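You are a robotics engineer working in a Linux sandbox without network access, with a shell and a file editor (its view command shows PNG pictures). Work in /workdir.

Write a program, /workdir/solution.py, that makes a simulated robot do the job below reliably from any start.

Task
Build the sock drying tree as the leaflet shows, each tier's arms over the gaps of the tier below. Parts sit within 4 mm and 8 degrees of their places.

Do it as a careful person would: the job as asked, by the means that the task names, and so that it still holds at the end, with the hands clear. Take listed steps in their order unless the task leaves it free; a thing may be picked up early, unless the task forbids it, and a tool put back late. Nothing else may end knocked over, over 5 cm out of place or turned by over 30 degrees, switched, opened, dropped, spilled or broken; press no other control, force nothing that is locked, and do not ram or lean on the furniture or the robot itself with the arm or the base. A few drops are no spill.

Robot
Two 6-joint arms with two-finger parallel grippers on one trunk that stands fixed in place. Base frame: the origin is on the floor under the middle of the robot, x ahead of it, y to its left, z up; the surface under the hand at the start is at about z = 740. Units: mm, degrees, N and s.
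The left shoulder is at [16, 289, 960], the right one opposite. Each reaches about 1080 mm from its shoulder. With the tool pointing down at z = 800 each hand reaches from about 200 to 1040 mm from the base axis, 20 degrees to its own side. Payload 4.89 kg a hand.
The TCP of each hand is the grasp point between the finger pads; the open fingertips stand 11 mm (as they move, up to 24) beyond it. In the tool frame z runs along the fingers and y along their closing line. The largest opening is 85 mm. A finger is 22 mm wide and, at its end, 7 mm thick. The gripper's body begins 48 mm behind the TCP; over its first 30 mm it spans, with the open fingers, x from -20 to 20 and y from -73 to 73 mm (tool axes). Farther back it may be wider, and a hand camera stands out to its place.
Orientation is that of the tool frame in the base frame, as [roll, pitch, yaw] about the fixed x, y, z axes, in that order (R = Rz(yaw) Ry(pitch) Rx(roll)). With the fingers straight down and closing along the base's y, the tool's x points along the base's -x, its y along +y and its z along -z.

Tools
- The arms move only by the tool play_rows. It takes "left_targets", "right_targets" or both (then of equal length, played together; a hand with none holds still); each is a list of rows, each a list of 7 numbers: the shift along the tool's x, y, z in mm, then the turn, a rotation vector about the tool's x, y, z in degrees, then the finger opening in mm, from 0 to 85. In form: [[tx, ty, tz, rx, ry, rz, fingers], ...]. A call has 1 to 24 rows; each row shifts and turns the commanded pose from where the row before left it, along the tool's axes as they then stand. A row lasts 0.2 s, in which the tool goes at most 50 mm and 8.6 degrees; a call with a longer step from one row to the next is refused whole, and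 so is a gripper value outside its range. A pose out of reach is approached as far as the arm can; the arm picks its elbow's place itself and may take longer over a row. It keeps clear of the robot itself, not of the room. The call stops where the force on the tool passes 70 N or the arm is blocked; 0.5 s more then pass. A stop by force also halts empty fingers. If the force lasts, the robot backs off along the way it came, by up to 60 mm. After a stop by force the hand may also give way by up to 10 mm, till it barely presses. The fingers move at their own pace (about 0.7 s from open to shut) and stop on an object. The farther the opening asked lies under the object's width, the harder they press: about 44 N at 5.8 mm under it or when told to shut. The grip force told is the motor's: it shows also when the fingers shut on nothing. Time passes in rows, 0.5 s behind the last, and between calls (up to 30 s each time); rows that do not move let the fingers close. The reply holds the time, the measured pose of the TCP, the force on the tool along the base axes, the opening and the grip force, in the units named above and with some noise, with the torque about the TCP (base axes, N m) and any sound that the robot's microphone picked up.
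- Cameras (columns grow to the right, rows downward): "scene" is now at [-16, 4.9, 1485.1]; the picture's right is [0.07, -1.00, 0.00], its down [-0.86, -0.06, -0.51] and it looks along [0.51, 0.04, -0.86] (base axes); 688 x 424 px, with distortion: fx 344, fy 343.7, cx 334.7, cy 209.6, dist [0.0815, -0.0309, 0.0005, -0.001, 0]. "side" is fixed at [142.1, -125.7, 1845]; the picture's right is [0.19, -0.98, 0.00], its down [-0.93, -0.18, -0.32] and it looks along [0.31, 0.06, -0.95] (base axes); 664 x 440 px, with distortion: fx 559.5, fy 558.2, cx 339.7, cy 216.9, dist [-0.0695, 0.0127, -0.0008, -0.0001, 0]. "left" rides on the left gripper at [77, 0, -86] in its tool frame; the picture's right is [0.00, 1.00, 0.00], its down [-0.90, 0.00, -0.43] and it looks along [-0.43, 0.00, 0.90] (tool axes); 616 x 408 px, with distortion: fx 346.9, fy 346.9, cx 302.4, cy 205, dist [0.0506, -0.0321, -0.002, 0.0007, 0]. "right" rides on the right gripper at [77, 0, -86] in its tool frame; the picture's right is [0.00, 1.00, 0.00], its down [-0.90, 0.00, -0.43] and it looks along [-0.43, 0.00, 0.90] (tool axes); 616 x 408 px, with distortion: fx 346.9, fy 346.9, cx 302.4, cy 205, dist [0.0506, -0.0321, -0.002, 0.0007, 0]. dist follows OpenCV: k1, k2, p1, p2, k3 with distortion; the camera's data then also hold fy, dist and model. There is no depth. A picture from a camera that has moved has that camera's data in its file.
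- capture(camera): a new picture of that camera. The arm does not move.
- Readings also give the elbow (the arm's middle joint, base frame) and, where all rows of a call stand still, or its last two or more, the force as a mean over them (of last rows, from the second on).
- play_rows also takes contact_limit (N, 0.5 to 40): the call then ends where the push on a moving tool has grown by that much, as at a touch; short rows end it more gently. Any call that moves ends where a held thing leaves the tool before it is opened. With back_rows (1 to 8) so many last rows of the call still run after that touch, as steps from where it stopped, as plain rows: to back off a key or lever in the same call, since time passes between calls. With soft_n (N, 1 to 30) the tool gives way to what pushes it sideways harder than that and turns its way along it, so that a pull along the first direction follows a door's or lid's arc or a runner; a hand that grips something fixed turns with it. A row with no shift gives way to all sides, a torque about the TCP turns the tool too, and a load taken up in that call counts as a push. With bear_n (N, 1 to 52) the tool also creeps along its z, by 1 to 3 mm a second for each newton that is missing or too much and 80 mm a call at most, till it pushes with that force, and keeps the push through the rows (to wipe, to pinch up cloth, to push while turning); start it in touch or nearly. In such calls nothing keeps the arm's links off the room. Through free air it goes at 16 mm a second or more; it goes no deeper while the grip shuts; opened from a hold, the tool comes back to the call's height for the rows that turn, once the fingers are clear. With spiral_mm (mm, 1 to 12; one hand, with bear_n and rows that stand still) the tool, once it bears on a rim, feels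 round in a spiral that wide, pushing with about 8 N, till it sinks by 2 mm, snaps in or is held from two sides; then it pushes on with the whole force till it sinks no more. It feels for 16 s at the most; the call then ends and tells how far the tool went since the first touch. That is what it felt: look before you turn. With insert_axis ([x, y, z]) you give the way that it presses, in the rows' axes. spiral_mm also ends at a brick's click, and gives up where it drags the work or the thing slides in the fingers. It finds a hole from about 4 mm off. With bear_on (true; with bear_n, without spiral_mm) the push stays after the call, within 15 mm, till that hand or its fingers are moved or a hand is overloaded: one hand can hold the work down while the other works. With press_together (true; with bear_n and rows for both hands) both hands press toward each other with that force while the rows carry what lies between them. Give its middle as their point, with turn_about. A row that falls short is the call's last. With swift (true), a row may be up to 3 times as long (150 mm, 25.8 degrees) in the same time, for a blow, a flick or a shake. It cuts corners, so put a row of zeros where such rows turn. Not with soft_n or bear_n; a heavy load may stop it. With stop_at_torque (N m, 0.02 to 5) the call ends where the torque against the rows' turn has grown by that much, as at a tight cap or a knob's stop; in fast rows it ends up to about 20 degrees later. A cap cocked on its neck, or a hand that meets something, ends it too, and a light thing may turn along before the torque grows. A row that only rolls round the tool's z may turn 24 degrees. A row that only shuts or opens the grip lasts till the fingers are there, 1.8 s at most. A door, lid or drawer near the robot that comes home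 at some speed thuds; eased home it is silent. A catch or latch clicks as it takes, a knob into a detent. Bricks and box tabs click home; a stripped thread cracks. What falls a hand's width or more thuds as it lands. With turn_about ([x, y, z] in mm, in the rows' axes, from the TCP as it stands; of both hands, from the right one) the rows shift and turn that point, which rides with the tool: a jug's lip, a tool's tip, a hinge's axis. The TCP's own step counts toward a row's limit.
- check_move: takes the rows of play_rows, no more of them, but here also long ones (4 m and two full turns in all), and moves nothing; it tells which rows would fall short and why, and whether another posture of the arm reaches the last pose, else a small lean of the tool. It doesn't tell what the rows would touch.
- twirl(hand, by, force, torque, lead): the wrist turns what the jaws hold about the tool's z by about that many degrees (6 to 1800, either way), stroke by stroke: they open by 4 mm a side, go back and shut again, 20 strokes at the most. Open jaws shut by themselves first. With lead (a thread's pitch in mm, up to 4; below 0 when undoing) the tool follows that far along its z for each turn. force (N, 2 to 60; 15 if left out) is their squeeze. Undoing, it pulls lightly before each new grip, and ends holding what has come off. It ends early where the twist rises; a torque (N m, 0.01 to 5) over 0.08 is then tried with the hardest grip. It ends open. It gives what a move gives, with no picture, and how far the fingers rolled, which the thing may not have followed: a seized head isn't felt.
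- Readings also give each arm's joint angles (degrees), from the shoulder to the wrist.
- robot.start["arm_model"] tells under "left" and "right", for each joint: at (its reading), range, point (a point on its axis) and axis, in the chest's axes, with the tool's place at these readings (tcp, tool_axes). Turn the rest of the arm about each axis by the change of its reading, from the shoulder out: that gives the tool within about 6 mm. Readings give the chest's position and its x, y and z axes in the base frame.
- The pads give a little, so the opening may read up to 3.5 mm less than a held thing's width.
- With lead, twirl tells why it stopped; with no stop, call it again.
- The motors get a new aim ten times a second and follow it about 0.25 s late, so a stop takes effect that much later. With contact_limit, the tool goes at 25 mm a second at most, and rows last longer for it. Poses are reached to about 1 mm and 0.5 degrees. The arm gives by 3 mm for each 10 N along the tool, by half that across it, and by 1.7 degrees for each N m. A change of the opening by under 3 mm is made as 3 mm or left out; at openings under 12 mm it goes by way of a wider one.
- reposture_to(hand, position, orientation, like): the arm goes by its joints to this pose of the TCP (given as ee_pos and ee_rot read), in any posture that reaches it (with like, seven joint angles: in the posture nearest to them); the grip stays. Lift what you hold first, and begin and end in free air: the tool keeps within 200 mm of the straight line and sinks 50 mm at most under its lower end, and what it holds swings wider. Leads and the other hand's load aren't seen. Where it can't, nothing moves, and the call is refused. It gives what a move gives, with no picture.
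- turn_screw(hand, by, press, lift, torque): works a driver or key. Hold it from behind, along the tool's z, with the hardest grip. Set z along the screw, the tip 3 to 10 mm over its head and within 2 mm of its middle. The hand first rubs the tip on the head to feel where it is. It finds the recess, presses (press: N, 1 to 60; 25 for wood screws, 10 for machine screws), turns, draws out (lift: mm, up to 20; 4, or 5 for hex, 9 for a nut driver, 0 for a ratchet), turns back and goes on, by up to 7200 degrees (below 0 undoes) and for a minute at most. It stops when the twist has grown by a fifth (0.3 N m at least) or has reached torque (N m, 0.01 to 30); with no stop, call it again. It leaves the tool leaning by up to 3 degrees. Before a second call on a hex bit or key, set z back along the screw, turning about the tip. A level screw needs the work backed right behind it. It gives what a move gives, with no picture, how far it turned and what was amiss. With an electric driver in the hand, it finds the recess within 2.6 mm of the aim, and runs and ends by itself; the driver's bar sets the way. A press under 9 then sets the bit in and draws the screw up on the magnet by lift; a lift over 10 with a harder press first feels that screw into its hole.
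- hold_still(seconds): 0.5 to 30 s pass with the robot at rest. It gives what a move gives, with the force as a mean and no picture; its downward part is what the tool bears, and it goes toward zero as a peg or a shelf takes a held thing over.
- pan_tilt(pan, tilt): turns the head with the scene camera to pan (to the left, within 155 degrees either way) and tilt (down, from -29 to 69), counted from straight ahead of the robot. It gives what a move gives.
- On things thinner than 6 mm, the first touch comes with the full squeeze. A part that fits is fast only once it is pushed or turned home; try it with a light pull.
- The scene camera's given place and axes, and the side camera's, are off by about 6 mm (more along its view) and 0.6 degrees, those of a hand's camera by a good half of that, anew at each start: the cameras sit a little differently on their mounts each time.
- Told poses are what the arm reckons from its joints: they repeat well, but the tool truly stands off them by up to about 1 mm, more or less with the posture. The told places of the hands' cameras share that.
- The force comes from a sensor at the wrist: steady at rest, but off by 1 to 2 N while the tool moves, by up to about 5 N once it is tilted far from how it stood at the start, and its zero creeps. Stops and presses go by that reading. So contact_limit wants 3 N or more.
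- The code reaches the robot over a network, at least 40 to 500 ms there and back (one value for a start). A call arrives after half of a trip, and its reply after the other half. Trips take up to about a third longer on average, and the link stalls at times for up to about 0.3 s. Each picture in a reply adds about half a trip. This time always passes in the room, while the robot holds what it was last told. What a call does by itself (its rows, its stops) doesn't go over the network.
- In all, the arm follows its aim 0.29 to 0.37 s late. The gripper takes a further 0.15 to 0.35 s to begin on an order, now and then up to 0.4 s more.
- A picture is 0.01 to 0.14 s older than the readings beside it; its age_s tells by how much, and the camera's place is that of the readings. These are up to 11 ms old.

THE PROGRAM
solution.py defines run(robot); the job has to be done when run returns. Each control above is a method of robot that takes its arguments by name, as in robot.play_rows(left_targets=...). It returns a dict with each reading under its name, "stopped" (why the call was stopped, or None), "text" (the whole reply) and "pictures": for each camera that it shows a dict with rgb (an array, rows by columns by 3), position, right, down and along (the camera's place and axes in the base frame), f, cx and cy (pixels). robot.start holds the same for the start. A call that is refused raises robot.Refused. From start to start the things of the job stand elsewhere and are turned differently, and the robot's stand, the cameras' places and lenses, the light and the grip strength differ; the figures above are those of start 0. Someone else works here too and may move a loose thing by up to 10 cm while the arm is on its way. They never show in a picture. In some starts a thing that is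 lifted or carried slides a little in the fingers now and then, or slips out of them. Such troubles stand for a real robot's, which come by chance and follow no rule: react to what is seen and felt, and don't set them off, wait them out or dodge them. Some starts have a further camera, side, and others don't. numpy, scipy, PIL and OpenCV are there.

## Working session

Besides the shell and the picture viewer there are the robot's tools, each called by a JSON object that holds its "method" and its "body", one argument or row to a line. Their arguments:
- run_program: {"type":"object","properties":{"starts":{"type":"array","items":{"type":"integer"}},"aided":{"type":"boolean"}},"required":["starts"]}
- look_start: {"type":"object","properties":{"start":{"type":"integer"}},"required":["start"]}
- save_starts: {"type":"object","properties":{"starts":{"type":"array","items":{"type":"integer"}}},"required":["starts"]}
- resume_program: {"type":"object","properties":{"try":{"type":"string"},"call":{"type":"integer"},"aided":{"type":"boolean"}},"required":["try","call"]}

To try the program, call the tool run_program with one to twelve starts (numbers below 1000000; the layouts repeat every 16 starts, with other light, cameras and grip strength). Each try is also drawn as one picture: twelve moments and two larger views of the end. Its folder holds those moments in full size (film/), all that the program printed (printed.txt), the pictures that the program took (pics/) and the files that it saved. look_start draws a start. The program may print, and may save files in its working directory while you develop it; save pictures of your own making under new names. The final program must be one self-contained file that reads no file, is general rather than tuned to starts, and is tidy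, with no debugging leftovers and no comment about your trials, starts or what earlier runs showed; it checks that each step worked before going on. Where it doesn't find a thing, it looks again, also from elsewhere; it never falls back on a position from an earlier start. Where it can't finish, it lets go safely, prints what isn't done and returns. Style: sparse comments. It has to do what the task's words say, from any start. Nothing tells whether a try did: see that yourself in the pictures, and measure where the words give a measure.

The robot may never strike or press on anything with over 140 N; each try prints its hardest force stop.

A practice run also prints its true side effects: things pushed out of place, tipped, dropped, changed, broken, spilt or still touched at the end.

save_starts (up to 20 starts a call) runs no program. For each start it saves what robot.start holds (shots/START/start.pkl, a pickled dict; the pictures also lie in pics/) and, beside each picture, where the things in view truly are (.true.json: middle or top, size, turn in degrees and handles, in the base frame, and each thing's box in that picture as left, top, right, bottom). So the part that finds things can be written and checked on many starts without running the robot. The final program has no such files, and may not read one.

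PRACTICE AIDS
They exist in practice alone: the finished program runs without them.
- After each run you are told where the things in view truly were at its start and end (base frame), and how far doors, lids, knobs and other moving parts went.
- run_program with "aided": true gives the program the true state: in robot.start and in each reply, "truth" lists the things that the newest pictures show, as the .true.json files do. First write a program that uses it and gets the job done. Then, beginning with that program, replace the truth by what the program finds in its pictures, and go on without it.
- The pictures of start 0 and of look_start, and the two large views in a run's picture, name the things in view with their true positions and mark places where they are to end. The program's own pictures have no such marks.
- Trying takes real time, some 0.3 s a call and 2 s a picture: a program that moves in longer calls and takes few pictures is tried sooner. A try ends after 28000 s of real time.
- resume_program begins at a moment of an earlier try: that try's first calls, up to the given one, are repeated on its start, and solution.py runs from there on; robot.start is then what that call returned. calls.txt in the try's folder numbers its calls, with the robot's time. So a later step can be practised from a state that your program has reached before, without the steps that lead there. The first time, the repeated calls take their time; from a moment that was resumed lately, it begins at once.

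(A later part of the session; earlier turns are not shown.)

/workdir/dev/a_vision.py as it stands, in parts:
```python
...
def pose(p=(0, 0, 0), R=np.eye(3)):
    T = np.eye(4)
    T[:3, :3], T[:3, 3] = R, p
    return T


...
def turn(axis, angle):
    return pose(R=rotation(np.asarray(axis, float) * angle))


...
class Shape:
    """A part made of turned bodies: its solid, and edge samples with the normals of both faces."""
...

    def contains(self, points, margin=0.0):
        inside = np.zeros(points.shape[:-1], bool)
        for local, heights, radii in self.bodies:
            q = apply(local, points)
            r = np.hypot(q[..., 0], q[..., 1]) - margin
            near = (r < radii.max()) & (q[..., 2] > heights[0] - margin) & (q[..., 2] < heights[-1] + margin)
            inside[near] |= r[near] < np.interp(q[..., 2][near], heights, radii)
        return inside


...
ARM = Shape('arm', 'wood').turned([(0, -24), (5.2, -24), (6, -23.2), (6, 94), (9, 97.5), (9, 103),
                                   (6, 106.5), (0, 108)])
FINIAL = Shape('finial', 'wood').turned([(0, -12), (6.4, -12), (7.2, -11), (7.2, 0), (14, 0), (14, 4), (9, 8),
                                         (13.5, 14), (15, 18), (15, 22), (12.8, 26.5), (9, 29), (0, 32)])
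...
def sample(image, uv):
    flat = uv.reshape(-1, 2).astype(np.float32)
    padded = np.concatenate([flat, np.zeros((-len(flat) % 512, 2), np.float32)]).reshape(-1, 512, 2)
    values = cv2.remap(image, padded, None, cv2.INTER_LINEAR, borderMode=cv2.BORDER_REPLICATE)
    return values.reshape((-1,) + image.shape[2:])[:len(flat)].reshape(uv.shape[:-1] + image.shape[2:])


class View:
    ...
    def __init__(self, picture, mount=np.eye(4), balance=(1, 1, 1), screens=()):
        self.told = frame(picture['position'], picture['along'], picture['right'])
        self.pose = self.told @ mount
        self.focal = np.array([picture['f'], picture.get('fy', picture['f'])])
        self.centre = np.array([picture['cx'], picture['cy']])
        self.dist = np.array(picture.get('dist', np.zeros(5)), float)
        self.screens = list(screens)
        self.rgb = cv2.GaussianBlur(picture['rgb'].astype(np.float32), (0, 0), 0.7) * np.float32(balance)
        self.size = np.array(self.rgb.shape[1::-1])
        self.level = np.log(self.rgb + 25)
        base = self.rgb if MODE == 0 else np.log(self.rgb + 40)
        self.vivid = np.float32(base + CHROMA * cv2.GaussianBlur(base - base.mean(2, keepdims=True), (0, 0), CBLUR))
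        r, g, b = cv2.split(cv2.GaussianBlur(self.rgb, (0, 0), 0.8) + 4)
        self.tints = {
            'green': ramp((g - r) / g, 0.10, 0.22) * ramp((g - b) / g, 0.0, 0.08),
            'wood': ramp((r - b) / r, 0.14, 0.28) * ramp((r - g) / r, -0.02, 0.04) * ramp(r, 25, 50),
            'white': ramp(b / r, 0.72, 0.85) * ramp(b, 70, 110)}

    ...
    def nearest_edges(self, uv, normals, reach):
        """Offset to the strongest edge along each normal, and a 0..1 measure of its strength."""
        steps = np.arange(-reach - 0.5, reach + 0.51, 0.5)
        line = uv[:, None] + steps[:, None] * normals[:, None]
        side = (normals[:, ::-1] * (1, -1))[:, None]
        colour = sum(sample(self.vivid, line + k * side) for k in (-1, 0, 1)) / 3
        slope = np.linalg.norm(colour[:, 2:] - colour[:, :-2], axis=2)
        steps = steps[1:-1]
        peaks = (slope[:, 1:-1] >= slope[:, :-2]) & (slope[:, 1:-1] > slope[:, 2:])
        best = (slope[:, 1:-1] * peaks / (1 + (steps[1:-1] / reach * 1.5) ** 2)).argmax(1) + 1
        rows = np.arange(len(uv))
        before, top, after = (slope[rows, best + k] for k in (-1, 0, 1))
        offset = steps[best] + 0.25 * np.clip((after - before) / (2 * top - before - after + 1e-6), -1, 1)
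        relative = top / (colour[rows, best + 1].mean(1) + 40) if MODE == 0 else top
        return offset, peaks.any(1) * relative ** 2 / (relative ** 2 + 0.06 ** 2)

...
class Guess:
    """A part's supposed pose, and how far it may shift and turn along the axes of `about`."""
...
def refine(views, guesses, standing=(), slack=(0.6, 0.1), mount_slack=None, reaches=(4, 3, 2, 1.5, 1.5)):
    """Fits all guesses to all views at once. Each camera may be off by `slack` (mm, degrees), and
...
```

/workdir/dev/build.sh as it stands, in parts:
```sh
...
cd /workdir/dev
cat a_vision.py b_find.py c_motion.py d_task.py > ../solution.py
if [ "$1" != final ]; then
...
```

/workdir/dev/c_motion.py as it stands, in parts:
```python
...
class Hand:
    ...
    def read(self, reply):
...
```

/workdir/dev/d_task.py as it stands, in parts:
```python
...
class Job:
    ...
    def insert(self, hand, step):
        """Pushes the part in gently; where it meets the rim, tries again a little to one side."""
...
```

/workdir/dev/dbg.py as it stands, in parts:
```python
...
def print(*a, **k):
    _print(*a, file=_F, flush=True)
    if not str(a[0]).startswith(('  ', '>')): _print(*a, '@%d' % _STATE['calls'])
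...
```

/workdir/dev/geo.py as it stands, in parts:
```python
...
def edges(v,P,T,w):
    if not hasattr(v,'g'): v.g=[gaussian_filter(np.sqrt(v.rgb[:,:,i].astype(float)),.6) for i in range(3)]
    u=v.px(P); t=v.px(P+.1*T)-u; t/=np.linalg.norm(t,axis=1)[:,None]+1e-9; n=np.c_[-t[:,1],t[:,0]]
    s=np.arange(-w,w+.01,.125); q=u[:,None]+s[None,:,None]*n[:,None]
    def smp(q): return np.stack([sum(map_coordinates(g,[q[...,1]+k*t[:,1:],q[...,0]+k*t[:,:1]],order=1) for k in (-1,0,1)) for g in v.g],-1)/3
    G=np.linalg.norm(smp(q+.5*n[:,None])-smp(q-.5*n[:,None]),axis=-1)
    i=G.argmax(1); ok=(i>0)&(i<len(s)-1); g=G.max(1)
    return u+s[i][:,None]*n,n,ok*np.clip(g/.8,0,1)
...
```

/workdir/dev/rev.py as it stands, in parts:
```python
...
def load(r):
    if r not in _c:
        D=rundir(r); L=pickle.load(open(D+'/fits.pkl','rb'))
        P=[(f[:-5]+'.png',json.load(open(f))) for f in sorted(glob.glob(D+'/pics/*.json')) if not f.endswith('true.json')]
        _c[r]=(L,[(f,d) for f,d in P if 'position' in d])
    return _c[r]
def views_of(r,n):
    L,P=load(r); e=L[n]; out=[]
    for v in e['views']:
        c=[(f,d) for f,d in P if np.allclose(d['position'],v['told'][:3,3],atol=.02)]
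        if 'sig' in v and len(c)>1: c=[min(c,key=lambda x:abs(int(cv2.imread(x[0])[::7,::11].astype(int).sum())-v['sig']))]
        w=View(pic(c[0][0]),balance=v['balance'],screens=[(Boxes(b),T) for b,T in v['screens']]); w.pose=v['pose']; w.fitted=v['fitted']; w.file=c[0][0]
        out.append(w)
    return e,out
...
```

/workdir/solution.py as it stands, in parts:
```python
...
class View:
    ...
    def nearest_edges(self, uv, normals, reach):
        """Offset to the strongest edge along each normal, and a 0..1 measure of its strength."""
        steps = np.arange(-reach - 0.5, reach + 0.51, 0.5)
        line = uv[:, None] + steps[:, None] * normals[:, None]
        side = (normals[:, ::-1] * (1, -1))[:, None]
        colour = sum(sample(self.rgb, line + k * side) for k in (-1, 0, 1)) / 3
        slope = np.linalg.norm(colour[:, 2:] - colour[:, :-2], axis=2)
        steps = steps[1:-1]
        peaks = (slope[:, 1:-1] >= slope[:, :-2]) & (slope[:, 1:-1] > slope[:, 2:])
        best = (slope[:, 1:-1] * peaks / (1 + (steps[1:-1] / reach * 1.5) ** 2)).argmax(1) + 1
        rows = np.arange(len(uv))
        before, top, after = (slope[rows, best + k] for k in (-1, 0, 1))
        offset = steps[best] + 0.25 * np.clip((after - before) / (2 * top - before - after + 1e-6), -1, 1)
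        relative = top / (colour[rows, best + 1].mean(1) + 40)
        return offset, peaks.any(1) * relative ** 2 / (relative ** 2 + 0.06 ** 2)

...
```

View /tmp/v.png

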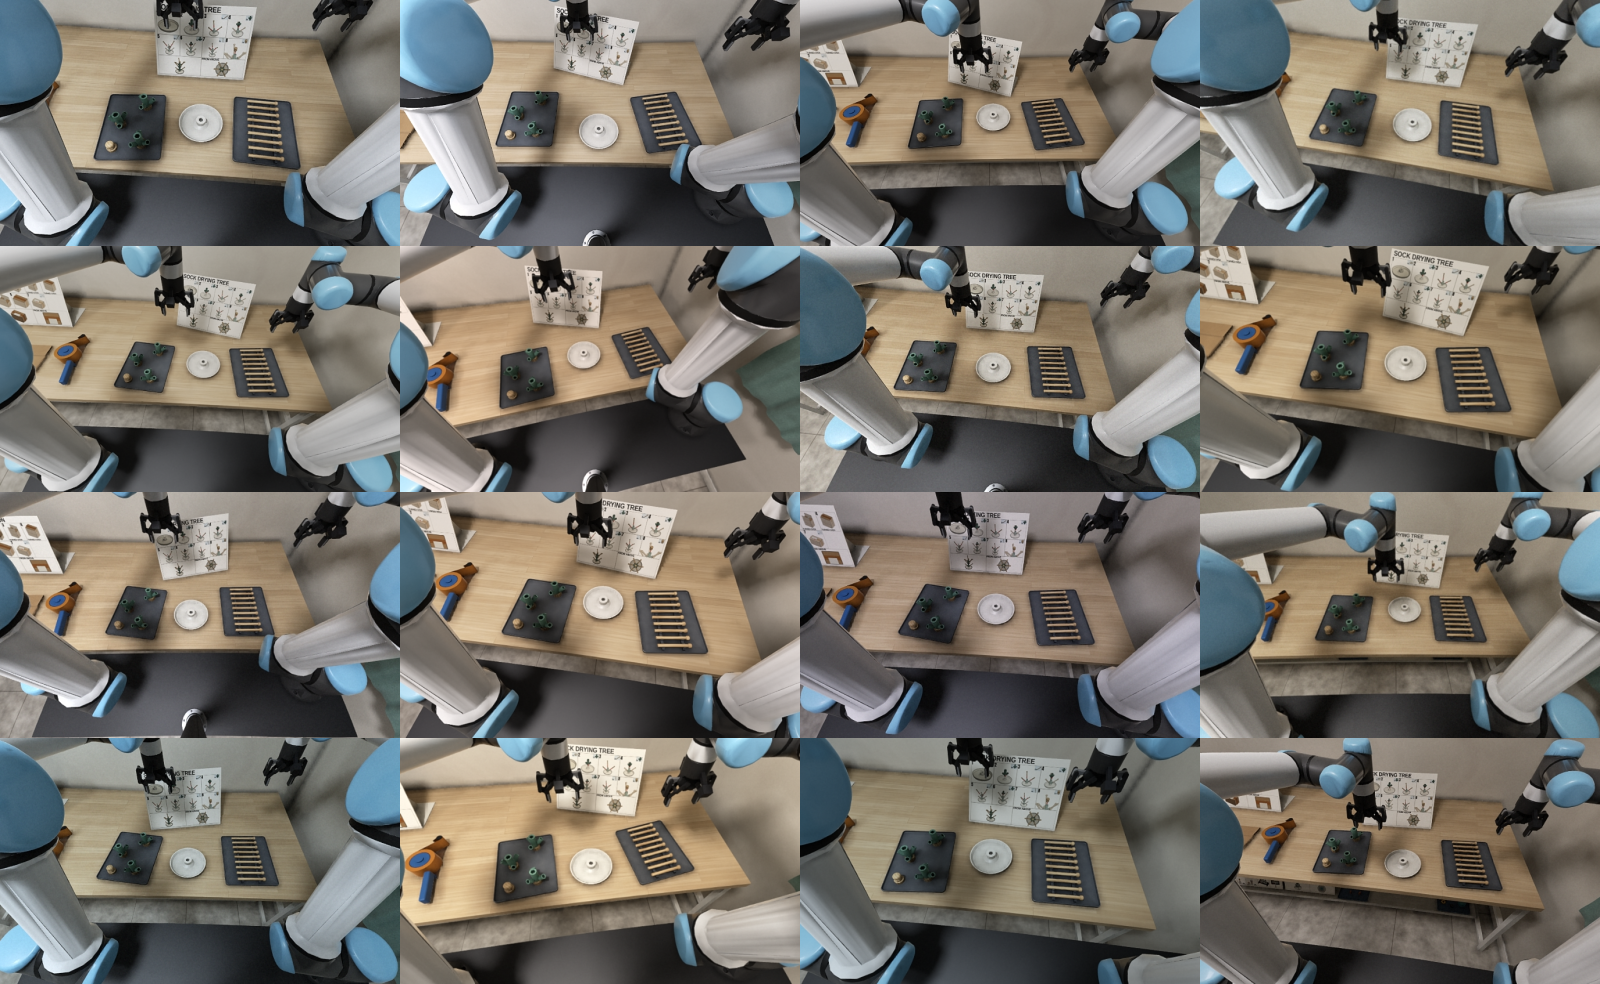

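```bash
cd /workdir/dev; cp a_vision.v2 a_vision.py; cp d_task.py d_task.v2; python3 - <<'E'
s=open('a_vision.py').read()
s=s.replace("""        self.level = np.log(self.rgb + 25)
""","""        self.level = np.log(self.rgb + 25)
        self.vivid = self.rgb + 3 * cv2.GaussianBlur(self.rgb - self.rgb.mean(2, keepdims=True), (0, 0), 0.5)
""")
s=s.replace("colour = sum(sample(self.rgb, line + k * side)","colour = sum(sample(self.vivid, line + k * side)")
s=s.replace("""    def contains(self, points, margin=0.0):
        inside = np.zeros(points.shape[:-1], bool)
        for local""","""    def without(self, low, high):
        \"\"\"The same part with no edge samples between these heights.\"\"\"
        rest = copy(self)
        keep = (self.edges[:, 0, 2] < low) | (self.edges[:, 0, 2] > high)
        rest.edges, rest.crease, rest.solid = self.edges[keep], self.crease[keep], self.solid[keep]
        return rest

    def contains(self, points, margin=0.0):
        inside = np.zeros(points.shape[:-1], bool)
        for local""")
s=s.replace("""FINIAL = Shape(""","""ARM_ENDS = ARM.without(-10, 92)
FINIAL = Shape(""")
open('a_vision.py','w').write(s)
E
cat > /tmp/a.py <<'E'
import sys; sys.path.insert(0,'/workdir/dev')
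from rev import *
from multiprocessing import Pool
def one(r):
    L,_=load(r); out=[]
    for n,e in enumerate(L):
        g=e['guesses'][0]
        if e['who']=='fit_stored' and g['name']=='arm' and g['fit']>.7 and (g['spread'][0]==3 or g['pose'][1,2]<0):
            e,V=views_of(r,n); T=g['pose']
            if T[1,2]>0: T=T@pose(84*Z)@turn(X,180)
            f=[]
            for A in (T,T@pose(84*Z)@turn(X,180)):
                h=Guess(ARM_ENDS,A,(.2,.2,1.5,.1,.1,.1),A); refine(V,[h],slack=(.1,.02),reaches=(1.5,1.5)); f.append(h.fit)
            out.append((g['spread'][0],*f))
    return out
if __name__=='__main__':
    cv2.setNumThreads(1)
    with Pool(2) as p: R=np.array(sum(p.map(one,['9/2','9/3']+['10/%d'%s for s in (4,5,6,7,9)]+['13/%d'%s for s in (0,1,6,8,10,11)]),[]))
    for k in (3,5):
        r=R[R[:,0]==k]; print(k,len(r),r[:,1:].mean(0),'worst gaps',np.sort(r[:,1]-r[:,2])[:8])
E
python3 /tmp/a.py
```

```text
3 76 [0.95 0.26] worst gaps [0.19 0.53 0.57 0.57 0.58 0.58 0.58 0.59]
5 117 [0.88 0.34] worst gaps [0.21 0.35 0.36 0.38 0.41 0.41 0.42 0.42]
```

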